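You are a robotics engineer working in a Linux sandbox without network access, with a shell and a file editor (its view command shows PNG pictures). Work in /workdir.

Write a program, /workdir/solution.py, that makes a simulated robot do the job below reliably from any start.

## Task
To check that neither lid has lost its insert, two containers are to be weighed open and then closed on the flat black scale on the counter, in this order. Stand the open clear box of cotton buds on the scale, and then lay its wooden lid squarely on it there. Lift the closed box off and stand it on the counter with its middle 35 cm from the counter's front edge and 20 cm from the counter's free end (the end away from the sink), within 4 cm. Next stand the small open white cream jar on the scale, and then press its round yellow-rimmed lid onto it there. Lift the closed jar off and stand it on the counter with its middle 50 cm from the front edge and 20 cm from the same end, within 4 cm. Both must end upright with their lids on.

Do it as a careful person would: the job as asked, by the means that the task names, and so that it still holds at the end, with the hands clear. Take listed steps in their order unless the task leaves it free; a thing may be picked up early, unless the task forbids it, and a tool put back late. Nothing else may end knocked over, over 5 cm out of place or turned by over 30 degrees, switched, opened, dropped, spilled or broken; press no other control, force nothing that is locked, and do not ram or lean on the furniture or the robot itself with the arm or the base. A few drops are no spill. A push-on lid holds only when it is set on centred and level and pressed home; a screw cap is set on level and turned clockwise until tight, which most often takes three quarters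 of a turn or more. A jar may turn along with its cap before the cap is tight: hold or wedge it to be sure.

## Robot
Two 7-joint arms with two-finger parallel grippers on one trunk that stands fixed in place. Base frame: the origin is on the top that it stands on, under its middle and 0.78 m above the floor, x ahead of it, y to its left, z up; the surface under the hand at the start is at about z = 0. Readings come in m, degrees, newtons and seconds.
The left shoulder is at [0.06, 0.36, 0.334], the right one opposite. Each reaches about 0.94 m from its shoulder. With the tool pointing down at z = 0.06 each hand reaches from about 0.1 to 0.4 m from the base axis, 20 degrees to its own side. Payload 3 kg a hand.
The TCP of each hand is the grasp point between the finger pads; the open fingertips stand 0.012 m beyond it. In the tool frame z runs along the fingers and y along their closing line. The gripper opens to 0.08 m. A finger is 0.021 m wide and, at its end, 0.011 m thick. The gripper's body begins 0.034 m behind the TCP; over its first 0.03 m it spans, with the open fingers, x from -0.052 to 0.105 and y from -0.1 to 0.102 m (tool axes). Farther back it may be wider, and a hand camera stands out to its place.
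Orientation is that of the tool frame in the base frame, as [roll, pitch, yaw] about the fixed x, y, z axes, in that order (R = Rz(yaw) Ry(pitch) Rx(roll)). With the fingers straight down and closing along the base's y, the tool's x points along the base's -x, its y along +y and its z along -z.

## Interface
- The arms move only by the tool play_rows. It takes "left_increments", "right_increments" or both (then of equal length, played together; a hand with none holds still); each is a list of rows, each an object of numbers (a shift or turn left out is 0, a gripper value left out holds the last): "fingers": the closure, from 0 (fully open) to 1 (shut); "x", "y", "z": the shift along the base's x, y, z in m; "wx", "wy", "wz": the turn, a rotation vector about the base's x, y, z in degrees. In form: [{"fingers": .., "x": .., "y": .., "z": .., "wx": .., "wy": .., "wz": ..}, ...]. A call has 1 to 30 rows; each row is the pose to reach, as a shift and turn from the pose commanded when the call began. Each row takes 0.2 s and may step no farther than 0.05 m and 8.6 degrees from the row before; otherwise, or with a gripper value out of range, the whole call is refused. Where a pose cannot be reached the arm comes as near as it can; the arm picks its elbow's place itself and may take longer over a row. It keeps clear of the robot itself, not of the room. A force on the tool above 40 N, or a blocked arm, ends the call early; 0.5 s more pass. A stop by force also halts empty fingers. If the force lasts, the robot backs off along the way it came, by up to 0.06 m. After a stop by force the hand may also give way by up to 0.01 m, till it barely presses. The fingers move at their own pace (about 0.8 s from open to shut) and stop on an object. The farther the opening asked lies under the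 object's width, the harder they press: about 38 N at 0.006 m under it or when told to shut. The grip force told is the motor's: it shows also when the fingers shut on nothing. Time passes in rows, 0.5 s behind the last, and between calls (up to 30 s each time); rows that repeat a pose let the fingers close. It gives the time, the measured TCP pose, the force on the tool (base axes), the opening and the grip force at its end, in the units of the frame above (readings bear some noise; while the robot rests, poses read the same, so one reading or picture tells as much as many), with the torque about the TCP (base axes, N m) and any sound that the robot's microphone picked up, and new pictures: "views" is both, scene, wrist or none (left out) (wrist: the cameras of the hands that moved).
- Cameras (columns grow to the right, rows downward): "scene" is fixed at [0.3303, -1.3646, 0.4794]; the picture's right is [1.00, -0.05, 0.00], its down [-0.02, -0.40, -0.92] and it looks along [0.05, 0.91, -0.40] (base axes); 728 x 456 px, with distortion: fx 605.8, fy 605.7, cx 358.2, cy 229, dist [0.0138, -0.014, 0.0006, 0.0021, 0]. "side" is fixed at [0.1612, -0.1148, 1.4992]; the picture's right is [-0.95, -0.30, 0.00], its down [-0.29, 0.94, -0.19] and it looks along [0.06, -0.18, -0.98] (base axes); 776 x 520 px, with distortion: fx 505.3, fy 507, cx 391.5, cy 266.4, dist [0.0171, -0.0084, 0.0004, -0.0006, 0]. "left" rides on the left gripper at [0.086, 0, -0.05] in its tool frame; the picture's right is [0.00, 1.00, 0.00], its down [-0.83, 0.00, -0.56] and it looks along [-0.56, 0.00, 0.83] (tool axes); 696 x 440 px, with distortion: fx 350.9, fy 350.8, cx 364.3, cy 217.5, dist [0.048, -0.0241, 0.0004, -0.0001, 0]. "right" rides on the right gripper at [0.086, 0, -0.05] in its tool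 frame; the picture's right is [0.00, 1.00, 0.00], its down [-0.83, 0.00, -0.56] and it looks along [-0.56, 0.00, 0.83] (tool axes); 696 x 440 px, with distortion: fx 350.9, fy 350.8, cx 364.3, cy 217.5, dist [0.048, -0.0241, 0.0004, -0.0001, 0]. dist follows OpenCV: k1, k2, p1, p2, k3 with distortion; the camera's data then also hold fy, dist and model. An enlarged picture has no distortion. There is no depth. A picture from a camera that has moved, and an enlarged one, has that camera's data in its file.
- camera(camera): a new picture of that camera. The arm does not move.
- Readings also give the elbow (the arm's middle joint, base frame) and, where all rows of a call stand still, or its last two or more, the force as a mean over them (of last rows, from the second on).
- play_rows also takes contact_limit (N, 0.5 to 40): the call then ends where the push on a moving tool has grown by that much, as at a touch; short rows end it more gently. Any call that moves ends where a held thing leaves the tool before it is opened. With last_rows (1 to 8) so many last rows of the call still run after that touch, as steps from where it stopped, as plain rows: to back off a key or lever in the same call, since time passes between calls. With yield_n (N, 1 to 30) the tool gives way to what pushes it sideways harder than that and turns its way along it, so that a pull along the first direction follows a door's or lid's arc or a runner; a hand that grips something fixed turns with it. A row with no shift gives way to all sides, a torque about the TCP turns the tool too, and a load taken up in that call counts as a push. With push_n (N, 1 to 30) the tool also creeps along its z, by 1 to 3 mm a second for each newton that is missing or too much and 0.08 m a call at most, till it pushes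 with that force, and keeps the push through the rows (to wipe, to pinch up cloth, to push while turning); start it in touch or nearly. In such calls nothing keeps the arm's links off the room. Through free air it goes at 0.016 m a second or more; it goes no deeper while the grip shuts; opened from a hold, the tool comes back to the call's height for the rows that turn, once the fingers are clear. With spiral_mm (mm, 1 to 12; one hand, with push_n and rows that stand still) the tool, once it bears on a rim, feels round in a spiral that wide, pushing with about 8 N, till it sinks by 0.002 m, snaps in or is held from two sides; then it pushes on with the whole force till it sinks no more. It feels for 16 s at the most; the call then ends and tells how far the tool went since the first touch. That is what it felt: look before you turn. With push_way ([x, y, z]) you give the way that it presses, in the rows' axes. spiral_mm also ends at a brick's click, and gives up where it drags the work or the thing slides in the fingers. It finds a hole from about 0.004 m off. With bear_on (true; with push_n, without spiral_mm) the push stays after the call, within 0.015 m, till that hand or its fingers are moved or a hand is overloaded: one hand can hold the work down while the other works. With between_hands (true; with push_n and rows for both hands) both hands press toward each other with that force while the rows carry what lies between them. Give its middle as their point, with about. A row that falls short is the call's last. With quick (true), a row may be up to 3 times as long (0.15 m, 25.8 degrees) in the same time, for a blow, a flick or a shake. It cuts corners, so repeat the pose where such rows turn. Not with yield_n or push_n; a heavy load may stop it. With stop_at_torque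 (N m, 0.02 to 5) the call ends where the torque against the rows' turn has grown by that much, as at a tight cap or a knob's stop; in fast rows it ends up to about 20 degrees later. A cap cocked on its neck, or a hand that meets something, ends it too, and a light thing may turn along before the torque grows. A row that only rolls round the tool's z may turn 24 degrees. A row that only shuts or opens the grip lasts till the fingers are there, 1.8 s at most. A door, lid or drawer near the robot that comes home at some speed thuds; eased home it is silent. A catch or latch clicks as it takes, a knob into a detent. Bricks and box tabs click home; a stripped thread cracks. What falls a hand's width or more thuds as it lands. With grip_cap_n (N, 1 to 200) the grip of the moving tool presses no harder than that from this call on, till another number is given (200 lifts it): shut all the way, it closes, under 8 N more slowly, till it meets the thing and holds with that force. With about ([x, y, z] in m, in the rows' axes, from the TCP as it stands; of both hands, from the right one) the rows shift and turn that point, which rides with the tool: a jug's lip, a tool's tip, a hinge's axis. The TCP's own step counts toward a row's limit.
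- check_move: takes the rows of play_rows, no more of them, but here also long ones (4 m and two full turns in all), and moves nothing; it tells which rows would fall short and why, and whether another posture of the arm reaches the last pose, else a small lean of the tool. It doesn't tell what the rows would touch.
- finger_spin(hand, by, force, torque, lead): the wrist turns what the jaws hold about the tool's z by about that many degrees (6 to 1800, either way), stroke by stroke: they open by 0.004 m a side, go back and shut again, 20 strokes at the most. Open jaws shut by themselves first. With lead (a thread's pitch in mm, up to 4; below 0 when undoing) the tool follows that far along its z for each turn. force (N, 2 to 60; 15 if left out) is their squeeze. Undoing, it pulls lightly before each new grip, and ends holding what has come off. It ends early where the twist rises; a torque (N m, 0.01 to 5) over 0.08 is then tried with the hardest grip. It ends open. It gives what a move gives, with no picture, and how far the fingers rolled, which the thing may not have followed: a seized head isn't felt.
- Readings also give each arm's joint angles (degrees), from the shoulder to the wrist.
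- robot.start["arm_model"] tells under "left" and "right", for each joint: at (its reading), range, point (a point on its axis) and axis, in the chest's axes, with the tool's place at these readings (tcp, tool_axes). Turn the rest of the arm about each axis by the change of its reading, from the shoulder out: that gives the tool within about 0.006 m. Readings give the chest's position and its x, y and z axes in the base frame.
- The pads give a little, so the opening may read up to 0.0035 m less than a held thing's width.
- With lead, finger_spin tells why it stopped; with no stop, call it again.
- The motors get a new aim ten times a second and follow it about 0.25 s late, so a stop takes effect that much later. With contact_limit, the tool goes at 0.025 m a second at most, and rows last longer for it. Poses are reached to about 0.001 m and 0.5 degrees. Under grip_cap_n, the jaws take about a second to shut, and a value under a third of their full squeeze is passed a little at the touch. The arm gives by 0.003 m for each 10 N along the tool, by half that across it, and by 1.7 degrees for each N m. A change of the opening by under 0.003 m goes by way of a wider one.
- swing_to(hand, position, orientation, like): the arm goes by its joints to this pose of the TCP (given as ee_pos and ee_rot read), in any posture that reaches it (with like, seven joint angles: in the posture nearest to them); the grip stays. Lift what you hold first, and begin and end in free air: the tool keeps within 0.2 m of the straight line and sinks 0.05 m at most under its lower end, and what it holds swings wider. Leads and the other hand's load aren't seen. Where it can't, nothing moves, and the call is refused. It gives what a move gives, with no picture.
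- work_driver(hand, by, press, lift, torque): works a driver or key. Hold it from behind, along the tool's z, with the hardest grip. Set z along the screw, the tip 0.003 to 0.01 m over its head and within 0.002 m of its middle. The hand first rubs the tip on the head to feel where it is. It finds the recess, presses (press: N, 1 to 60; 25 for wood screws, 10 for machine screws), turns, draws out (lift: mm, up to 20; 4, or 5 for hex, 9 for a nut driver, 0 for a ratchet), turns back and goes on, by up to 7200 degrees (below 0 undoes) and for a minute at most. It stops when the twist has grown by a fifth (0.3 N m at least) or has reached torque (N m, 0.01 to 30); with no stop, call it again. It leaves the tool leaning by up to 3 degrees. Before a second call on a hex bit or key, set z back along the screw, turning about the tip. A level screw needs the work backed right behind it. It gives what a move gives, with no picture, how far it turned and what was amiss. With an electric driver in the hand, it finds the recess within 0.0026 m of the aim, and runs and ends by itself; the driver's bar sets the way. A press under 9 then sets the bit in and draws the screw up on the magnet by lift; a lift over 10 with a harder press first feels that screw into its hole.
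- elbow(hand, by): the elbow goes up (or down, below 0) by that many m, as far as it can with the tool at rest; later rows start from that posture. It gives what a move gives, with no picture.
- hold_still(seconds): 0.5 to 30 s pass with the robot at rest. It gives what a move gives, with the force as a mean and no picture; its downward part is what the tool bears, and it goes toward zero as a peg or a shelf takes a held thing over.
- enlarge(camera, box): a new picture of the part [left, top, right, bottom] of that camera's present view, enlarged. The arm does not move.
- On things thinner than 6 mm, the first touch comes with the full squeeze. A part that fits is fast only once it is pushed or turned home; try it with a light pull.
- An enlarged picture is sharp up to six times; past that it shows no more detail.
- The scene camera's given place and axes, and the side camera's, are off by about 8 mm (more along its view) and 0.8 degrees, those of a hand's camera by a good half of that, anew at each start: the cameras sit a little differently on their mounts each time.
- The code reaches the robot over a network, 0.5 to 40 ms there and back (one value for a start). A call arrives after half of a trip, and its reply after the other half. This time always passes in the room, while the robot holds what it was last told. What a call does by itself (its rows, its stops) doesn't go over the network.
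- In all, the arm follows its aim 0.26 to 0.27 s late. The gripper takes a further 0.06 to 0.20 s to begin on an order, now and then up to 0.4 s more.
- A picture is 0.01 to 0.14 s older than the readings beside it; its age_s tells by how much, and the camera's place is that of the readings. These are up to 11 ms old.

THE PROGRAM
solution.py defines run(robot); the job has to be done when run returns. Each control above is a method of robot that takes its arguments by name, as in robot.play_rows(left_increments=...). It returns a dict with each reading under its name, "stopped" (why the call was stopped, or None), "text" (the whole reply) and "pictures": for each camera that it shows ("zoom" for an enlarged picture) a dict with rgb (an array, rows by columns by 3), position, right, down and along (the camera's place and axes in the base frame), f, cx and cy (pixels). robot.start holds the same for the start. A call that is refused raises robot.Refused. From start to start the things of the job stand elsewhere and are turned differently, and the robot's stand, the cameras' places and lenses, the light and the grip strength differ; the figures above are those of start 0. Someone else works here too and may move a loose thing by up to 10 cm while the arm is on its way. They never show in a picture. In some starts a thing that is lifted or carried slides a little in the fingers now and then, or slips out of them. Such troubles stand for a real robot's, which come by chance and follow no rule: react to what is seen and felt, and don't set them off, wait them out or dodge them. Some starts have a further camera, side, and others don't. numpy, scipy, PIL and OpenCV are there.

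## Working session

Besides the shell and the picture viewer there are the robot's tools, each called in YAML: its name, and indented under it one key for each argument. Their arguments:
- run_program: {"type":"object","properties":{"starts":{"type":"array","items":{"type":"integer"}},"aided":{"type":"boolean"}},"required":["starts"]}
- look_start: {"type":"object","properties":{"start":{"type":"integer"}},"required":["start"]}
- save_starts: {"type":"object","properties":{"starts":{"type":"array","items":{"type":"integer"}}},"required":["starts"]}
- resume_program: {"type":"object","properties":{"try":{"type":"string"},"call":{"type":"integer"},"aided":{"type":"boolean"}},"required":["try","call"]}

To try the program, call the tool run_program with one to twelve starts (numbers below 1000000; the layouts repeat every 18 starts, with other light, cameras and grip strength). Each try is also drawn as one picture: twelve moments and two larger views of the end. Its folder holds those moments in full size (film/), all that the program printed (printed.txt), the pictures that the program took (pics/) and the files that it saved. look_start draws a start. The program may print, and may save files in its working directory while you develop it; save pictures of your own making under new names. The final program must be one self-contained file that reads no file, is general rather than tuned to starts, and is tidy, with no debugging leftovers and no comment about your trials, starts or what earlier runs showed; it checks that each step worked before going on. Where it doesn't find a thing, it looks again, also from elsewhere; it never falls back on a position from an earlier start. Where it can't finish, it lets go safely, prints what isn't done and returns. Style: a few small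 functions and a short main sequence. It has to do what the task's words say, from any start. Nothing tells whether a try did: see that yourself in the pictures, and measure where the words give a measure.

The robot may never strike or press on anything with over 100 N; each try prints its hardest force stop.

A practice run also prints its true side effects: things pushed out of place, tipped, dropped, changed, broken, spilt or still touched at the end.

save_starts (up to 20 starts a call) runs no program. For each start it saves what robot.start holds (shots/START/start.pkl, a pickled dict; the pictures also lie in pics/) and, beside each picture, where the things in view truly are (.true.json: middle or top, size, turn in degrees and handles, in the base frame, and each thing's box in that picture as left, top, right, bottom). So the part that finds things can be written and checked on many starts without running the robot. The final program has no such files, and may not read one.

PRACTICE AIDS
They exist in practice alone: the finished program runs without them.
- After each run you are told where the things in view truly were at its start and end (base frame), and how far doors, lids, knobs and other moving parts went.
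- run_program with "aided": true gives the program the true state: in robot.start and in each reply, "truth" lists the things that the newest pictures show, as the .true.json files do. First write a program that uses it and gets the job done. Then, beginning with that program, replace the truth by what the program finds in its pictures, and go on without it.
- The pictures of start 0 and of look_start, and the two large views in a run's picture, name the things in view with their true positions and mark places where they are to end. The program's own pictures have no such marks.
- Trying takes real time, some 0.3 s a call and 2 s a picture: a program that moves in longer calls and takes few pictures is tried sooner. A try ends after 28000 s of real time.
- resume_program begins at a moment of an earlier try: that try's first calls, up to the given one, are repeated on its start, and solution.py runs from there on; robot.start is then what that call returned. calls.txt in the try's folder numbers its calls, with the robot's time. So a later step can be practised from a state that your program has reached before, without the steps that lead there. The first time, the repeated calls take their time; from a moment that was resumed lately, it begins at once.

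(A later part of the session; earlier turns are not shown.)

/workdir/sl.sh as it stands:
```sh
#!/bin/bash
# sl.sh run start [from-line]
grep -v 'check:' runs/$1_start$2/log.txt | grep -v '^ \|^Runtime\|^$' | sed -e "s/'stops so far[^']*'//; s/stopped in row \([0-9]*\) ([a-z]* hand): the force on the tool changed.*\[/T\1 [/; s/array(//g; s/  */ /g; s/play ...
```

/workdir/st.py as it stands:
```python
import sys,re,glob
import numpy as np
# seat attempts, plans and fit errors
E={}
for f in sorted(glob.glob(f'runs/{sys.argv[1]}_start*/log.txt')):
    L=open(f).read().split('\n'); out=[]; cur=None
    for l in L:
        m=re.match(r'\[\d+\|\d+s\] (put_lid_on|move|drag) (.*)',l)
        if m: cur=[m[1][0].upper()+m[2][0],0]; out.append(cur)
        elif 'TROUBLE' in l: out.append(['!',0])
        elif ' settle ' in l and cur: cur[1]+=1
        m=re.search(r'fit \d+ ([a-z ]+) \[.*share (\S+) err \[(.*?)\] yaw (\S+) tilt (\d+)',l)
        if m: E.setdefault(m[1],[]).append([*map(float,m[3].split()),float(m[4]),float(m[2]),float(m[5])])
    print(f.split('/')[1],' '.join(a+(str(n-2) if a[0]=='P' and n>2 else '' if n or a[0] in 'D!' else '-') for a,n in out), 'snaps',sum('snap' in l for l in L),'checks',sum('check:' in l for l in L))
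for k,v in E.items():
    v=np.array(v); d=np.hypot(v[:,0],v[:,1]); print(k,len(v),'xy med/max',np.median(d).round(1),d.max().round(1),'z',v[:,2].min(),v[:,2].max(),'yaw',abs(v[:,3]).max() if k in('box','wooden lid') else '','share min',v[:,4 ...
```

run_program:
  starts: [125,126,127,128,129,130,131,132,133,134,135,136]

```text
start 125: the program ran to its end; ended at 470 s after 382 calls; force stops 0; side effects: none; picture: runs/027_start125/film.png
truly, at the start (base frame, m): cotton bud box middle [0.475, 0.11, 0.02], turned 0.0 degrees; bathroom scale pan top [0.27, -0.072, 0.024], turned 0.0 degrees; cotton bud box lid middle [0.609, -0.008, 0.006], turned -148.0 degrees; bathroom counter top [0.32, 0.285, 0.0], turned 0.0 degrees; body butter jar middle [0.018, 0.173, 0.025], turned -144.0 degrees; conditioner bottle flip lid middle [0.61, -0.26, 0.2], turned to -0.0 degrees (shut 0.0, open 150.0); lid middle [0.61, 0.21, 0.202], turned -90.0 degrees; conditioner bottle middle [0.61, -0.26, 0.097], turned -90.0 degrees; mouthwash bottle middle [0.61, 0.21, 0.107], turned -90.0 degrees; lid middle [0.51, -0.16, 0.005], turned 0.0 degrees; tumbler middle [0.5, 0.3, 0.046], turned -90.0 degrees; cotton bud middle [0.475, 0.136, 0.006], turned 0.0 degrees; cotton bud middle [0.473, 0.13, 0.006], turned 0.0 degrees; cotton bud middle [0.477, 0.124, 0.006], turned 0.0 degrees; cotton bud middle [0.475, 0.119, 0.006], turned 0.0 degrees; cotton bud middle [0.473, 0.113, 0.006], turned 0.0 degrees
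truly, at the end (base frame, m): cotton bud box middle [0.287, -0.357, 0.02], turned -30.0 degrees; bathroom scale pan top [0.27, -0.072, 0.024], turned 0.0 degrees; cotton bud box lid middle [0.289, -0.356, 0.042], turned 150.0 degrees; bathroom counter top [0.32, 0.285, 0.0], turned 0.0 degrees; body butter jar middle [0.438, -0.358, 0.025], turned -144.0 degrees; soap pump middle [0.414, 0.42, 0.165], slid to -0.0 (shut 0.0, open 0.016); soap pump collar middle [0.43, 0.42, 0.076], turned 0.0 degrees; conditioner bottle flip lid middle [0.61, -0.26, 0.2], turned to -0.0 degrees (shut 0.0, open 150.0); tilting mirror glass middle [0.6, 0.53, 0.19], turned to 0.0 degrees (shut 0.0, open 40.0); lid middle [0.61, 0.21, 0.202], turned -90.0 degrees; soap dispenser middle [0.43, 0.42, 0.068], turned 0.0 degrees; lid middle [0.438, -0.358, 0.048], turned 0.0 degrees
truly, parts that move: conditioner bottle flip lid turns from 0 (shut) to 150 (open) degrees: -0 at the start, -0 to -0 on the way, -0 at the end; tilting mirror glass turns from 0 (shut) to 40 (open) degrees: 0 at the start, 0 to 0 on the way, 0 at the end; soap pump slides from 0 (shut) to 16 (open) mm: -0 at the start, -0 to -0 on the way, -0 at the end
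Looking again: the right hand did not arrive: out of reach.
Both containers were weighed open and closed, and stand shut at their places.

start 126: the program ran to its end; ended at 370 s after 185 calls; force stops 0; side effects: none; picture: runs/027_start126/film.png
truly, at the start (base frame, m): cotton bud box middle [0.472, -0.376, 0.02], turned -174.0 degrees; bathroom scale pan top [0.27, -0.572, 0.024], turned 0.0 degrees; cotton bud box lid middle [0.625, -0.608, 0.006], turned -57.0 degrees; bathroom counter top [0.32, -0.215, 0.0], turned 0.0 degrees; body butter jar middle [0.138, -0.136, 0.025], turned 95.0 degrees; tilting mirror glass middle [0.6, 0.03, 0.19], turned to 0.0 degrees (shut 0.0, open 40.0); soap pump middle [0.414, -0.08, 0.165], slid to -0.0 (shut 0.0, open 0.016); soap pump collar middle [0.43, -0.08, 0.076], turned 0.0 degrees; lid middle [0.61, -0.29, 0.202], turned -90.0 degrees; toothpaste tube middle [0.63, -0.15, 0.083], turned -90.0 degrees; soap dispenser middle [0.43, -0.08, 0.068], turned 0.0 degrees; tumbler middle [0.5, -0.2, 0.046], turned -90.0 degrees; mouthwash bottle middle [0.61, -0.29, 0.107], turned -90.0 degrees; stand mirror middle [0.6, 0.03, 0.097], turned 0.0 degrees; bathroom scale middle [0.27, -0.59, 0.012], turned 0.0 degrees; cotton bud middle [0.474, -0.402, 0.006], turned -175.0 degrees
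truly, at the end (base frame, m): cotton bud box middle [0.288, -0.844, 0.02], turned -133.0 degrees; bathroom scale pan top [0.27, -0.572, 0.024], turned 0.0 degrees; cotton bud box lid middle [0.287, -0.844, 0.042], turned -134.0 degrees; bathroom counter top [0.32, -0.215, 0.0], turned 0.0 degrees; body butter jar middle [0.432, -0.855, 0.025], turned 96.0 degrees; ceiling light switch middle [0.51, 0.609, 0.427], turned to 7.0 degrees (shut -7.0, open 7.0); mirror light switch middle [0.56, 0.609, 0.427], turned to 7.0 degrees (shut -7.0, open 7.0); fan switch middle [0.61, 0.609, 0.427], turned to -7.0 degrees (shut -7.0, open 7.0); worn brush head middle [0.6, 0.37, 0.202], turned 0.0 degrees; lid middle [0.61, -0.29, 0.202], turned -90.0 degrees; hair dryer plug middle [0.51, 0.608, 0.17], turned 0.0 degrees; soap pump middle [0.414, -0.08, 0.165], slid to -0.0 (shut 0.0, open 0.016); toothbrush button middle [0.586, 0.37, 0.117], slid to -0.0 (shut 0.0, open 0.002)
truly, parts that move: tilting mirror glass turns from 0 (shut) to 40 (open) degrees: 0 at the start, 0 to 0 on the way, 0 at the end; soap pump slides from 0 (shut) to 16 (open) mm: -0 at the start, -0 to -0 on the way, -0 at the end; ceiling light switch turns from -7 (shut) to 7 (open) degrees: 7 at the start, 7 to 7 on the way, 7 at the end; mirror light switch turns from -7 (shut) to 7 (open) degrees: 7 at the start, 7 to 7 on the way, 7 at the end; fan switch turns from -7 (shut) to 7 (open) degrees: -7 at the start, -7 to -7 on the way, -7 at the end; toothbrush button slides from 0 (shut) to 2 (open) mm: -0 at the start, -0 to -0 on the way, -0 at the end; conditioner bottle flip lid turns from 0 (shut) to 150 (open) degrees: -0 at the start, -0 to -0 on the way, -0 at the end; right upper drawer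 slides from 0 (shut) to 410 (open) mm: 0 at the start, 0 to 0 on the way, 0 at the end
Both containers were weighed open and closed, and stand shut at their places.

start 127: the program ran to its end; ended at 423 s after 268 calls; force stops 0; side effects: none; picture: runs/027_start127/film.png
truly, at the start (base frame, m): cotton bud box middle [0.426, 0.226, 0.02], turned -157.0 degrees; bathroom scale pan top [0.27, 0.028, 0.024], turned 0.0 degrees; cotton bud box lid middle [0.5, 0.092, 0.006], turned -108.0 degrees; bathroom counter top [0.32, 0.385, 0.0], turned 0.0 degrees; body butter jar middle [0.017, 0.18, 0.025], turned -167.0 degrees; lid middle [0.61, 0.31, 0.202], turned -90.0 degrees; conditioner bottle flip lid middle [0.61, -0.16, 0.2], turned to -0.0 degrees (shut 0.0, open 150.0); mouthwash bottle middle [0.61, 0.31, 0.107], turned -90.0 degrees; conditioner bottle middle [0.61, -0.16, 0.097], turned -90.0 degrees; toothpaste tube middle [0.63, 0.45, 0.083], turned -90.0 degrees; tumbler middle [0.5, 0.4, 0.046], turned -90.0 degrees; cotton bud middle [0.436, 0.208, 0.006], turned -157.0 degrees; cotton bud middle [0.436, 0.202, 0.006], turned -157.0 degrees; cotton bud middle [0.429, 0.224, 0.006], turned -157.0 degrees; cotton bud middle [0.429, 0.218, 0.006], turned -156.0 degrees; cotton bud middle [0.43, 0.212, 0.006], turned -157.0 degrees
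truly, at the end (base frame, m): cotton bud box middle [0.282, -0.25, 0.02], turned 150.0 degrees; bathroom scale pan top [0.27, 0.028, 0.024], turned 0.0 degrees; cotton bud box lid middle [0.282, -0.25, 0.042], turned -30.0 degrees; bathroom counter top [0.32, 0.385, 0.0], turned 0.0 degrees; body butter jar middle [0.432, -0.249, 0.025], turned 103.0 degrees; soap pump middle [0.414, 0.52, 0.165], slid to -0.0 (shut 0.0, open 0.016); lid middle [0.61, 0.31, 0.202], turned -90.0 degrees; soap pump collar middle [0.43, 0.52, 0.076], turned 0.0 degrees
truly, parts that move: conditioner bottle flip lid turns from 0 (shut) to 150 (open) degrees: -0 at the start, -0 to -0 on the way, -0 at the end; soap pump slides from 0 (shut) to 16 (open) mm: -0 at the start, -0 to -0 on the way, -0 at the end; tilting mirror glass turns from 0 (shut) to 40 (open) degrees: 0 at the start, 0 to 0 on the way, 0 at the end
Both containers were weighed open and closed, and stand shut at their places.

start 128: the program ran to its end; ended at 497 s after 241 calls; force stops 0; side effects: none; picture: runs/027_start128/film.png
truly, at the start (base frame, m): cotton bud box middle [0.475, 0.11, 0.02], turned 0.0 degrees; bathroom scale pan top [0.27, -0.072, 0.024], turned 0.0 degrees; cotton bud box lid middle [0.643, -0.014, 0.006], turned -104.0 degrees; bathroom counter top [0.32, 0.285, 0.0], turned 0.0 degrees; body butter jar middle [0.173, 0.153, 0.025], turned 118.0 degrees; lid middle [0.61, 0.21, 0.202], turned -90.0 degrees; conditioner bottle flip lid middle [0.61, -0.26, 0.2], turned to -0.0 degrees (shut 0.0, open 150.0); mouthwash bottle middle [0.61, 0.21, 0.107], turned -90.0 degrees; conditioner bottle middle [0.61, -0.26, 0.097], turned -90.0 degrees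; toothpaste tube middle [0.63, 0.35, 0.083], turned -90.0 degrees; tumbler middle [0.5, 0.3, 0.046], turned -90.0 degrees; cotton bud middle [0.475, 0.136, 0.006], turned 0.0 degrees; cotton bud middle [0.473, 0.13, 0.006], turned 0.0 degrees; cotton bud middle [0.477, 0.124, 0.006], turned 0.0 degrees; succulent middle [0.635, -0.46, 0.053], turned -90.0 degrees; cotton bud middle [0.475, 0.119, 0.006], turned 0.0 degrees
truly, at the end (base frame, m): cotton bud box middle [0.283, -0.348, 0.02], turned -16.0 degrees; bathroom scale pan top [0.27, -0.072, 0.024], turned 0.0 degrees; cotton bud box lid middle [0.283, -0.348, 0.042], turned 164.0 degrees; bathroom counter top [0.32, 0.285, 0.0], turned 0.0 degrees; body butter jar middle [0.435, -0.351, 0.025], turned 124.0 degrees; soap pump middle [0.414, 0.42, 0.165], slid to -0.0 (shut 0.0, open 0.016); soap pump collar middle [0.43, 0.42, 0.076], turned 0.0 degrees; conditioner bottle flip lid middle [0.61, -0.26, 0.2], turned to -0.0 degrees (shut 0.0, open 150.0); tilting mirror glass middle [0.6, 0.53, 0.19], turned to 0.0 degrees (shut 0.0, open 40.0); lid middle [0.61, 0.21, 0.202], turned -90.0 degrees; soap dispenser middle [0.43, 0.42, 0.068], turned 0.0 degrees; lid middle [0.435, -0.351, 0.048], turned 0.0 degrees
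truly, parts that move: conditioner bottle flip lid turns from 0 (shut) to 150 (open) degrees: -0 at the start, -0 to -0 on the way, -0 at the end; soap pump slides from 0 (shut) to 16 (open) mm: -0 at the start, -0 to -0 on the way, -0 at the end; tilting mirror glass turns from 0 (shut) to 40 (open) degrees: 0 at the start, 0 to 0 on the way, 0 at the end
Looking again: the jar is not in the fingers.
Both containers were weighed open and closed, and stand shut at their places.

start 129: the program ran to its end; ended at 568 s after 255 calls; force stops 0; side effects: none; picture: runs/027_start129/film.png
truly, at the start (base frame, m): cotton bud box middle [0.475, -0.49, 0.02], turned 0.0 degrees; bathroom scale pan top [0.27, -0.672, 0.024], turned 0.0 degrees; cotton bud box lid middle [0.631, -0.677, 0.006], turned 164.0 degrees; bathroom counter top [0.32, -0.315, 0.0], turned 0.0 degrees; body butter jar middle [0.111, -0.226, 0.025], turned -30.0 degrees; tilting mirror glass middle [0.6, -0.07, 0.19], turned to 0.0 degrees (shut 0.0, open 40.0); soap pump middle [0.414, -0.18, 0.165], slid to -0.0 (shut 0.0, open 0.016); soap pump collar middle [0.43, -0.18, 0.076], turned 0.0 degrees; lid middle [0.61, -0.39, 0.202], turned -90.0 degrees; stand mirror middle [0.6, -0.07, 0.097], turned 0.0 degrees; soap dispenser middle [0.43, -0.18, 0.068], turned 0.0 degrees; toothpaste tube middle [0.63, -0.25, 0.083], turned -90.0 degrees; cotton bud middle [0.473, -0.504, 0.006], turned 0.0 degrees; cotton bud middle [0.475, -0.516, 0.006], turned 0.0 degrees; cotton bud middle [0.477, -0.51, 0.006], turned 0.0 degrees; cotton bud middle [0.475, -0.499, 0.006], turned 0.0 degrees
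truly, at the end (base frame, m): cotton bud box middle [0.289, -0.943, 0.02], turned 30.0 degrees; bathroom scale pan top [0.27, -0.672, 0.024], turned 0.0 degrees; cotton bud box lid middle [0.29, -0.942, 0.042], turned -151.0 degrees; bathroom counter top [0.32, -0.315, 0.0], turned 0.0 degrees; body butter jar middle [0.439, -0.945, 0.025], turned -42.0 degrees; hair dryer plug middle [0.51, 0.508, 0.17], turned 0.0 degrees; soap pump middle [0.414, -0.18, 0.165], slid to -0.0 (shut 0.0, open 0.016); lid middle [0.61, -0.39, 0.202], turned -90.0 degrees; worn brush head middle [0.6, 0.27, 0.202], turned 0.0 degrees; soap pump collar middle [0.43, -0.18, 0.076], turned 0.0 degrees
truly, parts that move: tilting mirror glass turns from 0 (shut) to 40 (open) degrees: 0 at the start, 0 to 0 on the way, 0 at the end; soap pump slides from 0 (shut) to 16 (open) mm: -0 at the start, -0 to -0 on the way, -0 at the end; hair dryer switch slides from 0 (shut) to 12 (open) mm: -0 at the start, -0 to -0 on the way, -0 at the end; conditioner bottle flip lid turns from 0 (shut) to 150 (open) degrees: -0 at the start, -0 to -0 on the way, -0 at the end
Looking again: the right hand lost what it held.
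Looking again: a finger met something beside the jar.
Looking again: the jar is not where it was expected.
Both containers were weighed open and closed, and stand shut at their places.

start 130: the program ran to its end; ended at 369 s after 191 calls; force stops 0; side effects: none; picture: runs/027_start130/film.png
truly, at the start (base frame, m): cotton bud box middle [0.409, 0.175, 0.02], turned -100.0 degrees; bathroom scale pan top [0.27, -0.022, 0.024], turned 0.0 degrees; cotton bud box lid middle [0.598, -0.003, 0.006], turned -2.0 degrees; bathroom counter top [0.32, 0.335, 0.0], turned 0.0 degrees; body butter jar middle [0.198, 0.163, 0.025], turned -2.0 degrees; lid middle [0.61, 0.26, 0.202], turned -90.0 degrees; conditioner bottle flip lid middle [0.61, -0.21, 0.2], turned to -0.0 degrees (shut 0.0, open 150.0); mouthwash bottle middle [0.61, 0.26, 0.107], turned -90.0 degrees; conditioner bottle middle [0.61, -0.21, 0.097], turned -90.0 degrees; lid middle [0.51, -0.11, 0.005], turned 0.0 degrees; toothpaste tube middle [0.63, 0.4, 0.083], turned -90.0 degrees; tumbler middle [0.5, 0.35, 0.046], turned -90.0 degrees; soap pump middle [0.414, 0.47, 0.165], slid to -0.0 (shut 0.0, open 0.016); soap pump collar middle [0.43, 0.47, 0.076], turned 0.0 degrees; tilting mirror glass middle [0.6, 0.58, 0.19], turned to 0.0 degrees (shut 0.0, open 40.0); bathroom scale middle [0.27, -0.04, 0.012], turned 0.0 degrees
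truly, at the end (base frame, m): cotton bud box middle [0.291, -0.296, 0.02], turned -29.0 degrees; bathroom scale pan top [0.27, -0.022, 0.024], turned 0.0 degrees; cotton bud box lid middle [0.291, -0.297, 0.042], turned -30.0 degrees; bathroom counter top [0.32, 0.335, 0.0], turned 0.0 degrees; body butter jar middle [0.44, -0.298, 0.025], turned -1.0 degrees; soap pump middle [0.414, 0.47, 0.165], slid to -0.0 (shut 0.0, open 0.016); soap pump collar middle [0.43, 0.47, 0.076], turned 0.0 degrees; lid middle [0.61, 0.26, 0.202], turned -90.0 degrees; conditioner bottle flip lid middle [0.61, -0.21, 0.2], turned to -0.0 degrees (shut 0.0, open 150.0); tilting mirror glass middle [0.6, 0.58, 0.19], turned to 0.0 degrees (shut 0.0, open 40.0); soap dispenser middle [0.43, 0.47, 0.068], turned 0.0 degrees
truly, parts that move: conditioner bottle flip lid turns from 0 (shut) to 150 (open) degrees: -0 at the start, -0 to -0 on the way, -0 at the end; soap pump slides from 0 (shut) to 16 (open) mm: -0 at the start, -0 to -0 on the way, -0 at the end; tilting mirror glass turns from 0 (shut) to 40 (open) degrees: 0 at the start, 0 to 0 on the way, 0 at the end; right upper drawer slides from 0 (shut) to 410 (open) mm: 0 at the start, 0 to 0 on the way, 0 at the end
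Both containers were weighed open and closed, and stand shut at their places.

start 131: the program ran to its end; ended at 368 s after 191 calls; force stops 0; side effects: none; picture: runs/027_start131/film.png
truly, at the start (base frame, m): cotton bud box middle [0.475, 0.16, 0.02], turned 0.0 degrees; bathroom scale pan top [0.27, -0.022, 0.024], turned 0.0 degrees; cotton bud box lid middle [0.537, 0.054, 0.006], turned -177.0 degrees; bathroom counter top [0.32, 0.335, 0.0], turned 0.0 degrees; body butter jar middle [0.265, 0.18, 0.025], turned -133.0 degrees; lid middle [0.61, 0.26, 0.202], turned -90.0 degrees; conditioner bottle flip lid middle [0.61, -0.21, 0.2], turned to -0.0 degrees (shut 0.0, open 150.0); mouthwash bottle middle [0.61, 0.26, 0.107], turned -90.0 degrees; conditioner bottle middle [0.61, -0.21, 0.097], turned -90.0 degrees; toothpaste tube middle [0.63, 0.4, 0.083], turned -90.0 degrees; tumbler middle [0.5, 0.35, 0.046], turned -90.0 degrees; soap pump middle [0.414, 0.47, 0.165], slid to -0.0 (shut 0.0, open 0.016); lid middle [0.51, -0.11, 0.005], turned 0.0 degrees; soap pump collar middle [0.43, 0.47, 0.076], turned 0.0 degrees; cotton bud middle [0.475, 0.186, 0.006], turned 0.0 degrees; cotton bud middle [0.473, 0.18, 0.006], turned 0.0 degrees
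truly, at the end (base frame, m): cotton bud box middle [0.28, -0.293, 0.02], turned -17.0 degrees; bathroom scale pan top [0.27, -0.022, 0.024], turned 0.0 degrees; cotton bud box lid middle [0.279, -0.292, 0.042], turned 165.0 degrees; bathroom counter top [0.32, 0.335, 0.0], turned 0.0 degrees; body butter jar middle [0.433, -0.295, 0.025], turned -134.0 degrees; soap pump middle [0.414, 0.47, 0.165], slid to -0.0 (shut 0.0, open 0.016); soap pump collar middle [0.43, 0.47, 0.076], turned 0.0 degrees; lid middle [0.61, 0.26, 0.202], turned -90.0 degrees; conditioner bottle flip lid middle [0.61, -0.21, 0.2], turned to -0.0 degrees (shut 0.0, open 150.0); tilting mirror glass middle [0.6, 0.58, 0.19], turned to 0.0 degrees (shut 0.0, open 40.0); soap dispenser middle [0.43, 0.47, 0.068], turned 0.0 degrees
truly, parts that move: conditioner bottle flip lid turns from 0 (shut) to 150 (open) degrees: -0 at the start, -0 to -0 on the way, -0 at the end; soap pump slides from 0 (shut) to 16 (open) mm: -0 at the start, -0 to -0 on the way, -0 at the end; tilting mirror glass turns from 0 (shut) to 40 (open) degrees: 0 at the start, 0 to 0 on the way, 0 at the end
Both containers were weighed open and closed, and stand shut at their places.

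start 132: the program ran to its end; ended at 353 s after 176 calls; force stops 0; side effects: none; picture: runs/027_start132/film.png
truly, at the start (base frame, m): cotton bud box middle [0.493, -0.383, 0.02], turned -21.0 degrees; bathroom scale pan top [0.27, -0.572, 0.024], turned 0.0 degrees; cotton bud box lid middle [0.483, -0.549, 0.006], turned -90.0 degrees; bathroom counter top [0.32, -0.215, 0.0], turned 0.0 degrees; body butter jar middle [0.054, -0.15, 0.025], turned 120.0 degrees; tilting mirror glass middle [0.6, 0.03, 0.19], turned to 0.0 degrees (shut 0.0, open 40.0); soap pump middle [0.414, -0.08, 0.165], slid to -0.0 (shut 0.0, open 0.016); lid middle [0.61, -0.29, 0.202], turned -90.0 degrees; soap pump collar middle [0.43, -0.08, 0.076], turned 0.0 degrees; toothpaste tube middle [0.63, -0.15, 0.083], turned -90.0 degrees; soap dispenser middle [0.43, -0.08, 0.068], turned 0.0 degrees; stand mirror middle [0.6, 0.03, 0.097], turned 0.0 degrees; tumbler middle [0.5, -0.2, 0.046], turned -90.0 degrees; mouthwash bottle middle [0.61, -0.29, 0.107], turned -90.0 degrees; cotton bud middle [0.483, -0.407, 0.006], turned -21.0 degrees; cotton bud middle [0.487, -0.403, 0.006], turned -21.0 degrees
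truly, at the end (base frame, m): cotton bud box middle [0.287, -0.854, 0.02], turned 44.0 degrees; bathroom scale pan top [0.27, -0.572, 0.024], turned 0.0 degrees; cotton bud box lid middle [0.287, -0.851, 0.042], turned -136.0 degrees; bathroom counter top [0.32, -0.215, 0.0], turned 0.0 degrees; body butter jar middle [0.438, -0.853, 0.025], turned 124.0 degrees; ceiling light switch middle [0.51, 0.609, 0.427], turned to 7.0 degrees (shut -7.0, open 7.0); mirror light switch middle [0.56, 0.609, 0.427], turned to 7.0 degrees (shut -7.0, open 7.0); fan switch middle [0.61, 0.609, 0.427], turned to -7.0 degrees (shut -7.0, open 7.0); worn brush head middle [0.6, 0.37, 0.202], turned 0.0 degrees; lid middle [0.61, -0.29, 0.202], turned -90.0 degrees; hair dryer plug middle [0.51, 0.608, 0.17], turned 0.0 degrees; soap pump middle [0.414, -0.08, 0.165], slid to -0.0 (shut 0.0, open 0.016)
truly, parts that move: tilting mirror glass turns from 0 (shut) to 40 (open) degrees: 0 at the start, 0 to 0 on the way, 0 at the end; soap pump slides from 0 (shut) to 16 (open) mm: -0 at the start, -0 to -0 on the way, -0 at the end; conditioner bottle flip lid turns from 0 (shut) to 150 (open) degrees: -0 at the start, -0 to -0 on the way, -0 at the end; ceiling light switch turns from -7 (shut) to 7 (open) degrees: 7 at the start, 7 to 7 on the way, 7 at the end; mirror light switch turns from -7 (shut) to 7 (open) degrees: 7 at the start, 7 to 7 on the way, 7 at the end; fan switch turns from -7 (shut) to 7 (open) degrees: -7 at the start, -7 to -7 on the way, -7 at the end; right upper drawer slides from 0 (shut) to 410 (open) mm: 0 at the start, 0 to 0 on the way, 0 at the end; left upper drawer slides from 0 (shut) to 410 (open) mm: 0 at the start, 0 to 0 on the way, 0 at the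 end
Both containers were weighed open and closed, and stand shut at their places.

start 133: the program ran to its end; ended at 399 s after 207 calls; force stops 0; side effects: none; picture: runs/027_start133/film.png
truly, at the start (base frame, m): cotton bud box middle [0.475, 0.21, 0.02], turned 0.0 degrees; bathroom scale pan top [0.27, 0.028, 0.024], turned 0.0 degrees; cotton bud box lid middle [0.599, 0.141, 0.006], turned -51.0 degrees; bathroom counter top [0.32, 0.385, 0.0], turned 0.0 degrees; body butter jar middle [0.174, 0.247, 0.025], turned -142.0 degrees; conditioner bottle flip lid middle [0.61, -0.16, 0.2], turned to -0.0 degrees (shut 0.0, open 150.0); lid middle [0.61, 0.31, 0.202], turned -90.0 degrees; conditioner bottle middle [0.61, -0.16, 0.097], turned -90.0 degrees; mouthwash bottle middle [0.61, 0.31, 0.107], turned -90.0 degrees; soap pump middle [0.414, 0.52, 0.165], slid to -0.0 (shut 0.0, open 0.016); tumbler middle [0.5, 0.4, 0.046], turned -90.0 degrees; soap pump collar middle [0.43, 0.52, 0.076], turned 0.0 degrees; lid middle [0.51, -0.06, 0.005], turned 0.0 degrees; toothpaste tube middle [0.63, 0.45, 0.083], turned -90.0 degrees; cotton bud middle [0.475, 0.236, 0.006], turned 0.0 degrees; cotton bud middle [0.473, 0.23, 0.006], turned 0.0 degrees
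truly, at the end (base frame, m): cotton bud box middle [0.282, -0.253, 0.02], turned -29.0 degrees; bathroom scale pan top [0.27, 0.028, 0.024], turned 0.0 degrees; cotton bud box lid middle [0.283, -0.252, 0.042], turned -29.0 degrees; bathroom counter top [0.32, 0.385, 0.0], turned 0.0 degrees; body butter jar middle [0.432, -0.252, 0.025], turned -142.0 degrees; soap pump middle [0.414, 0.52, 0.165], slid to -0.0 (shut 0.0, open 0.016); soap pump collar middle [0.43, 0.52, 0.076], turned 0.0 degrees; lid middle [0.61, 0.31, 0.202], turned -90.0 degrees
truly, parts that move: conditioner bottle flip lid turns from 0 (shut) to 150 (open) degrees: -0 at the start, -0 to -0 on the way, -0 at the end; soap pump slides from 0 (shut) to 16 (open) mm: -0 at the start, -0 to -0 on the way, -0 at the end; tilting mirror glass turns from 0 (shut) to 40 (open) degrees: 0 at the start, 0 to 0 on the way, 0 at the end
Both containers were weighed open and closed, and stand shut at their places.

start 134: the program ran to its end; ended at 972 s after 511 calls; force stops 1, the hardest at 40 N; side effects: none; picture: runs/027_start134/film.png
truly, at the start (base frame, m): cotton bud box middle [0.475, 0.11, 0.02], turned 0.0 degrees; bathroom scale pan top [0.27, -0.072, 0.024], turned 0.0 degrees; cotton bud box lid middle [0.617, -0.025, 0.006], turned 47.0 degrees; bathroom counter top [0.32, 0.285, 0.0], turned 0.0 degrees; body butter jar middle [0.074, 0.224, 0.025], turned 120.0 degrees; conditioner bottle flip lid middle [0.61, -0.26, 0.2], turned to -0.0 degrees (shut 0.0, open 150.0); lid middle [0.61, 0.21, 0.202], turned -90.0 degrees; conditioner bottle middle [0.61, -0.26, 0.097], turned -90.0 degrees; mouthwash bottle middle [0.61, 0.21, 0.107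], turned -90.0 degrees; succulent middle [0.635, -0.46, 0.053], turned -90.0 degrees; tumbler middle [0.5, 0.3, 0.046], turned -90.0 degrees; soap pump middle [0.414, 0.42, 0.165], slid to -0.0 (shut 0.0, open 0.016); cotton bud middle [0.475, 0.136, 0.006], turned 0.0 degrees; cotton bud middle [0.473, 0.13, 0.006], turned 0.0 degrees; cotton bud middle [0.477, 0.124, 0.006], turned 0.0 degrees; cotton bud middle [0.475, 0.119, 0.006], turned 0.0 degrees
truly, at the end (base frame, m): cotton bud box middle [0.276, -0.355, 0.02], turned -30.0 degrees; bathroom scale pan top [0.27, -0.072, 0.024], turned 0.0 degrees; cotton bud box lid middle [0.275, -0.355, 0.042], turned -30.0 degrees; bathroom counter top [0.32, 0.285, 0.0], turned 0.0 degrees; body butter jar middle [0.428, -0.357, 0.025], turned 120.0 degrees; soap pump middle [0.414, 0.42, 0.165], slid to -0.0 (shut 0.0, open 0.016); soap pump collar middle [0.43, 0.42, 0.076], turned 0.0 degrees; conditioner bottle flip lid middle [0.61, -0.26, 0.2], turned to -0.0 degrees (shut 0.0, open 150.0); tilting mirror glass middle [0.6, 0.53, 0.19], turned to 0.0 degrees (shut 0.0, open 40.0); lid middle [0.61, 0.21, 0.202], turned -90.0 degrees; lid middle [0.428, -0.357, 0.048], turned 0.0 degrees; soap dispenser middle [0.43, 0.42, 0.068], turned 0.0 degrees
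truly, parts that move: conditioner bottle flip lid turns from 0 (shut) to 150 (open) degrees: -0 at the start, -0 to -0 on the way, -0 at the end; soap pump slides from 0 (shut) to 16 (open) mm: -0 at the start, -0 to -0 on the way, -0 at the end; tilting mirror glass turns from 0 (shut) to 40 (open) degrees: 0 at the start, 0 to 0 on the way, 0 at the end; right upper drawer slides from 0 (shut) to 410 (open) mm: 0 at the start, 0 to 0 on the way, 0 at the end; right lower drawer slides from 0 (shut) to 410 (open) mm: 0 at the start, 0 to 0 on the way, 0 at the end; left upper drawer slides from 0 (shut) to 410 (open) mm: 0 at the start, 0 to 0 on the way, 0 at the end
Looking again: the box or its lid is not found.
Looking again: the right hand lost what it held.
Looking again: no hand has a free way to move the jar.
Looking again: the left hand did not arrive: out of reach.
Both containers were weighed open and closed, and stand shut at their places.

start 135: the program ran to its end; ended at 393 s after 198 calls; force stops 0; side effects: none; picture: runs/027_start135/film.png
truly, at the start (base frame, m): cotton bud box middle [0.475, 0.11, 0.02], turned 0.0 degrees; bathroom scale pan top [0.27, -0.072, 0.024], turned 0.0 degrees; cotton bud box lid middle [0.618, 0.021, 0.006], turned 46.0 degrees; bathroom counter top [0.32, 0.285, 0.0], turned 0.0 degrees; body butter jar middle [0.105, 0.222, 0.025], turned 25.0 degrees; lid middle [0.61, 0.21, 0.202], turned -90.0 degrees; conditioner bottle flip lid middle [0.61, -0.26, 0.2], turned to -0.0 degrees (shut 0.0, open 150.0); mouthwash bottle middle [0.61, 0.21, 0.107], turned -90.0 degrees; conditioner bottle middle [0.61, -0.26, 0.097], turned -90.0 degrees; toothpaste tube middle [0.63, 0.35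, 0.083], turned -90.0 degrees; tilting mirror glass middle [0.6, 0.53, 0.19], turned to 0.0 degrees (shut 0.0, open 40.0); soap pump middle [0.414, 0.42, 0.165], slid to -0.0 (shut 0.0, open 0.016); soap pump collar middle [0.43, 0.42, 0.076], turned 0.0 degrees; tumbler middle [0.5, 0.3, 0.046], turned -90.0 degrees; succulent middle [0.635, -0.46, 0.053], turned -90.0 degrees; lid middle [0.51, -0.16, 0.005], turned 0.0 degrees
truly, at the end (base frame, m): cotton bud box middle [0.277, -0.351, 0.02], turned -30.0 degrees; bathroom scale pan top [0.27, -0.072, 0.024], turned 0.0 degrees; cotton bud box lid middle [0.277, -0.349, 0.042], turned -29.0 degrees; bathroom counter top [0.32, 0.285, 0.0], turned 0.0 degrees; body butter jar middle [0.427, -0.349, 0.025], turned 56.0 degrees; soap pump middle [0.414, 0.42, 0.165], slid to -0.0 (shut 0.0, open 0.016); soap pump collar middle [0.43, 0.42, 0.076], turned 0.0 degrees; conditioner bottle flip lid middle [0.61, -0.26, 0.2], turned to -0.0 degrees (shut 0.0, open 150.0); tilting mirror glass middle [0.6, 0.53, 0.19], turned to 0.0 degrees (shut 0.0, open 40.0); lid middle [0.61, 0.21, 0.202], turned -90.0 degrees; soap dispenser middle [0.43, 0.42, 0.068], turned 0.0 degrees; lid middle [0.427, -0.349, 0.048], turned 1.0 degrees
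truly, parts that move: conditioner bottle flip lid turns from 0 (shut) to 150 (open) degrees: -0 at the start, -0 to -0 on the way, -0 at the end; tilting mirror glass turns from 0 (shut) to 40 (open) degrees: 0 at the start, 0 to 0 on the way, 0 at the end; soap pump slides from 0 (shut) to 16 (open) mm: -0 at the start, -0 to -0 on the way, -0 at the end; right upper drawer slides from 0 (shut) to 410 (open) mm: 0 at the start, 0 to 0 on the way, 0 at the end; right lower drawer slides from 0 (shut) to 410 (open) mm: 0 at the start, 0 to 0 on the way, 0 at the end
Both containers were weighed open and closed, and stand shut at their places.

start 136: the program ran to its end; ended at 352 s after 172 calls; force stops 0; side effects: none; picture: runs/027_start136/film.png
truly, at the start (base frame, m): cotton bud box middle [0.475, 0.11, 0.02], turned 0.0 degrees; bathroom scale pan top [0.27, -0.072, 0.024], turned 0.0 degrees; cotton bud box lid middle [0.617, -0.058, 0.006], turned 159.0 degrees; bathroom counter top [0.32, 0.285, 0.0], turned 0.0 degrees; body butter jar middle [0.159, 0.174, 0.025], turned -179.0 degrees; lid middle [0.61, 0.21, 0.202], turned -90.0 degrees; conditioner bottle flip lid middle [0.61, -0.26, 0.2], turned to -0.0 degrees (shut 0.0, open 150.0); mouthwash bottle middle [0.61, 0.21, 0.107], turned -90.0 degrees; conditioner bottle middle [0.61, -0.26, 0.097], turned -90.0 degrees; toothpaste tube middle [0.63, 0.35, 0.083], turned -90.0 degrees; tumbler middle [0.5, 0.3, 0.046], turned -90.0 degrees; lid middle [0.51, -0.16, 0.005], turned 0.0 degrees; soap pump middle [0.414, 0.42, 0.165], slid to -0.0 (shut 0.0, open 0.016); tilting mirror glass middle [0.6, 0.53, 0.19], turned to 0.0 degrees (shut 0.0, open 40.0); soap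 pump collar middle [0.43, 0.42, 0.076], turned 0.0 degrees; cotton bud middle [0.475, 0.136, 0.006], turned 0.0 degrees
truly, at the end (base frame, m): cotton bud box middle [0.286, -0.347, 0.02], turned -31.0 degrees; bathroom scale pan top [0.27, -0.072, 0.024], turned 0.0 degrees; cotton bud box lid middle [0.286, -0.349, 0.042], turned 149.0 degrees; bathroom counter top [0.32, 0.285, 0.0], turned 0.0 degrees; body butter jar middle [0.436, -0.351, 0.025], turned -179.0 degrees; soap pump middle [0.414, 0.42, 0.165], slid to -0.0 (shut 0.0, open 0.016); soap pump collar middle [0.43, 0.42, 0.076], turned 0.0 degrees; conditioner bottle flip lid middle [0.61, -0.26, 0.2], turned to -0.0 degrees (shut 0.0, open 150.0); tilting mirror glass middle [0.6, 0.53, 0.19], turned to 0.0 degrees (shut 0.0, open 40.0); lid middle [0.61, 0.21, 0.202], turned -90.0 degrees; soap dispenser middle [0.43, 0.42, 0.068], turned 0.0 degrees; lid middle [0.436, -0.351, 0.048], turned 0.0 degrees
truly, parts that move: conditioner bottle flip lid turns from 0 (shut) to 150 (open) degrees: -0 at the start, -0 to -0 on the way, -0 at the end; soap pump slides from 0 (shut) to 16 (open) mm: -0 at the start, -0 to -0 on the way, -0 at the end; tilting mirror glass turns from 0 (shut) to 40 (open) degrees: 0 at the start, 0 to 0 on the way, 0 at the end
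Both containers were weighed open and closed, and stand shut at their places.
```

```bash
cd /workdir; python st.py 027; for s in 125 128 129 134; do echo == $s; grep -n "TROUBLE" runs/027_start$s/log.txt | cut -c1-150; done
```

```text
027_start125 Mb Pb1 Mw Mj- ! Mj Pj1 My snaps 1 checks 175
027_start126 Mb Pb- Dw Pb1 Mw Mj- Mj Pj1 My snaps 1 checks 0
027_start127 Mb Pb1 Mw Mj Pj- Pj1 My snaps 1 checks 59
027_start128 Mb Pb- Dw Pb1 Mw Mj ! Mj Pj1 My snaps 1 checks 0
027_start129 Mb Pb- Dw Pb1 Mw Mj ! Mj ! Mj- ! Mj Pj1 My snaps 1 checks 0
027_start130 Mb Pb1 Mw Mj Pj1 My snaps 1 checks 0
027_start131 Mb Pb1 Mw Mj Pj1 My snaps 1 checks 0
027_start132 Mb Pb1 Mw Mj- Mj Pj1 My snaps 1 checks 0
027_start133 Mb Pb- Dw Pb1 Mw Mj Pj1 My snaps 1 checks 1
027_start134 Mb Pb- Dw Pb1 Mw ! Pb ! Pb- Dw Pb- Dw Pb1 Mw Mj- ! Mj ! Pj2 My snaps 1 checks 83
027_start135 Mb Pb- Dw Pb1 Mw Mj Pj1 My snaps 1 checks 4
027_start136 Mb Pb1 Mw Mj Pj1 My snaps 1 checks 0
== 125
145:[156|213s] TROUBLE the right hand did not arrive: out of reach
== 128
101:[130|263s] TROUBLE the jar is not in the fingers
== 129
103:[116|237s] TROUBLE the right hand lost what it held
129:[142|302s] TROUBLE a finger met something beside the jar
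136:[162|360s] TROUBLE the jar is not where it was expected
== 134
79:[116|244s] TROUBLE the box or its lid is not found
98:[155|347s] TROUBLE the right hand lost what it held
262:[370|662s] TROUBLE no hand has a free way to move the jar
298:[412|778s] TROUBLE the left hand did not arrive: out of reach
```

```bash
cd /workdir && W=190 ./sl.sh 027 134 | grep -v " fit \| detect " | awk '/put_lid_on jar|stand_on_scale jar/{f=1} f' | head -120
```

```text
[280|662s] stand_on_scale jar
[280|662s] move jar
[370|662s] plan 116 None
[370|662s] TROUBLE no hand has a free way to move the jar
[392|719s] survey [-0.074 -0.556] wall 0.705 {'sca': [0.274, -0.092, 0.0, 0.0], 'woo': [0.276, -0.358, 0.036, -30.0], 'yel': [0.51, -0.162, 0.0, 0.0], 'jar': [0.068, 0.226, 0.0, 0.0]} [[-0.5
[392|719s] stand_on_scale jar
[392|719s] move jar
[395|719s] plan 119 left 0 [ 0.068 0.226 0.036 -90. -45. ] via [0.1 0. ] lift 0.042 [0.1 0. ] end [ 0.274 -0.092 0.06 -90. -45. ]
[401|758s] settle [ 1. -0.7 -0.6] [ 0.075 0.2069 0.0756 -89.5294 -44.9 ]
[402|763s] pr left [0.0758, 0.2244, 0.0402] F [0.3, -0.3, 0.2] gap 0.08 ["left hand out of reach, approached as far as the arm can: row 21 (row 21: the arm would meet the robot's body; short
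[403|764s] pr left [0.0757, 0.2244, 0.0402] F [0.6, -0.5, -0.2] gap 0.08 ["left hand out of reach, approached as far as the arm can: row 1 (row 1: the arm would meet the robot's body; short 
[404|764s] pr left [0.0757, 0.2244, 0.0402] F [0.0, 0.5, 0.1] gap 0.08 ["left hand out of reach, approached as far as the arm can: row 1 (row 1: the arm would meet the robot's body; short by
[405|765s] pr left [0.0757, 0.2244, 0.0402] F [0.4, -1.0, 1.0] gap 0.08 ["left hand out of reach, approached as far as the arm can: row 1 (row 1: the arm would meet the robot's body; short b
[406|766s] pr left [0.0757, 0.2244, 0.0402] F [0.5, -0.9, 0.4] gap 0.08 ["left hand out of reach, approached as far as the arm can: row 1 (row 1: the arm would meet the robot's body; short b
[406|766s] settle [ 1.7 -0.9 4.2] [ 0.0757 0.2244 0.0402 -90.0293 -45. ]
[407|768s] grip left 1 0.0624 28.7 [ 0.0758 0.2244 0.0402 -90.1 -45. ]
[409|775s] pr left [0.275, -0.0915, 0.0639] F [-0.2, -0.7, -0.1] gap 0.0624 T9 
[410|776s] pr left [0.275, -0.0915, 0.0639] F [0.6, -0.4, 0.5] gap 0.0624 T2 
[412|778s] pr left [0.273, -0.1104, 0.0977] F [-0.9, 0.6, 0.3] gap 0.0796 ['left hand out of reach, approached as far as the arm can: row 2 (row 2: the arm would meet the other arm; short by
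[412|778s] TROUBLE the left hand did not arrive: out of reach
[438|827s] survey [-0.071 -0.556] wall 0.705 {'sca': [0.273, -0.096, 0.0, 0.0], 'woo': [0.275, -0.358, 0.036, -30.0], 'yel': [0.509, -0.162, 0.0, 0.0], 'jar': [0.277, -0.094, 0.024, 0.0]} [[
[438|827s] put_lid_on jar
[440|827s] plan 123 left 0 [ 0.509 -0.162 0.0145 -45. 0. ] via [0. 0.] lift 0.042 [0. 0.] end [ 0.277 -0.094 0.0915 -45. 0. ]
[445|854s] settle [-0.2 -0.2 0. ] [ 0.5091 -0.1586 0.062 -44.9014 0.2 ]
[446|859s] pr left [0.5101, -0.1612, 0.0155] F [-0.6, -0.2, -0.2] gap 0.0796 
[450|862s] settle [ 0.3 -0.7 0.2] [ 0.5096 -0.1591 0.0147 -45.1995 -0.1 ]
[451|863s] grip left 1 0.0709 29.1 [ 0.5095 -0.1589 0.0146 -45.1995 -0.1 ]
[454|870s] settle [-0.2 0.2 -0. ] [ 0.2774 -0.0941 0.0965 -45. -7.3 ]
[455|871s] pr left [0.2771, -0.0947, 0.0888] F [0.0, 0.2, 0.3] gap 0.0709 
[457|876s] pr left [0.2729, -0.0902, 0.0872] F [0.2, -0.5, 4.0] gap 0.0709 
[461|879s] settle [-0.1 0.2 -0.1] [ 0.2789 -0.0927 0.0964 -45.3513 -7.0002]
[462|881s] pr left [0.2795, -0.0938, 0.0907] F [-0.2, -0.2, 0.3] gap 0.0709 
[464|886s] pr left [0.2737, -0.0878, 0.0839] F [0.5, -0.4, 3.4] gap 0.0709 
[465|887s] pr left [0.2737, -0.0875, 0.0816] F [0.3, -0.6, 0.2] gap 0.0709 T4 ['heard: snap']
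[466|888s] pr left [0.2747, -0.0872, 0.0819] F [-0.1, 0.1, 0.3] gap 0.0709 T4 
[467|890s] pr left [0.2743, -0.0879, 0.0816] F [-0.3, 0.2, 0.3] gap 0.0709 T4 
[472|899s] move yellow lid
[474|899s] plan 126 right 0 [ 0.2746 -0.0862 0.07 60. 0. ] via [0. 0.] lift 0.020 [0. 0.] end [ 0.429 -0.356 0.046 60. 0. ]
[480|908s] settle [ 0.2 0.7 -0. ] [ 0.2762 -0.0861 0.1175 59.899 0.3 ]
[481|913s] pr right [0.2752, -0.0877, 0.0686] F [0.3, 0.0, 0.1] gap 0.0801 
[482|914s] settle [-0.4 -0. 0.1] [ 0.2756 -0.0868 0.0701 59.9 -0. ]
[483|916s] grip right 1 0.0706 28.1 [ 0.2755 -0.0869 0.0701 59.9 -0. ]
[485|924s] pr right [0.4285, -0.3563, 0.0463] F [-0.2, -0.2, -1.0] gap 0.0706 T20 
[486|926s] pr right [0.4288, -0.3564, 0.0465] F [-0.1, -0.2, -0.8] gap 0.0706 T2 
[511|972s] survey [-0.072 -0.554] wall 0.705 {'sca': [0.276, -0.092, 0.0, 0.0], 'woo': [0.276, -0.36, 0.036, -30.0], 'yel': [0.428, -0.36, 0.043, 0.0]} [[-0.5, 3.8, 5.9], [3.3, 1.7, -2.6]]
[511|972s] end
```

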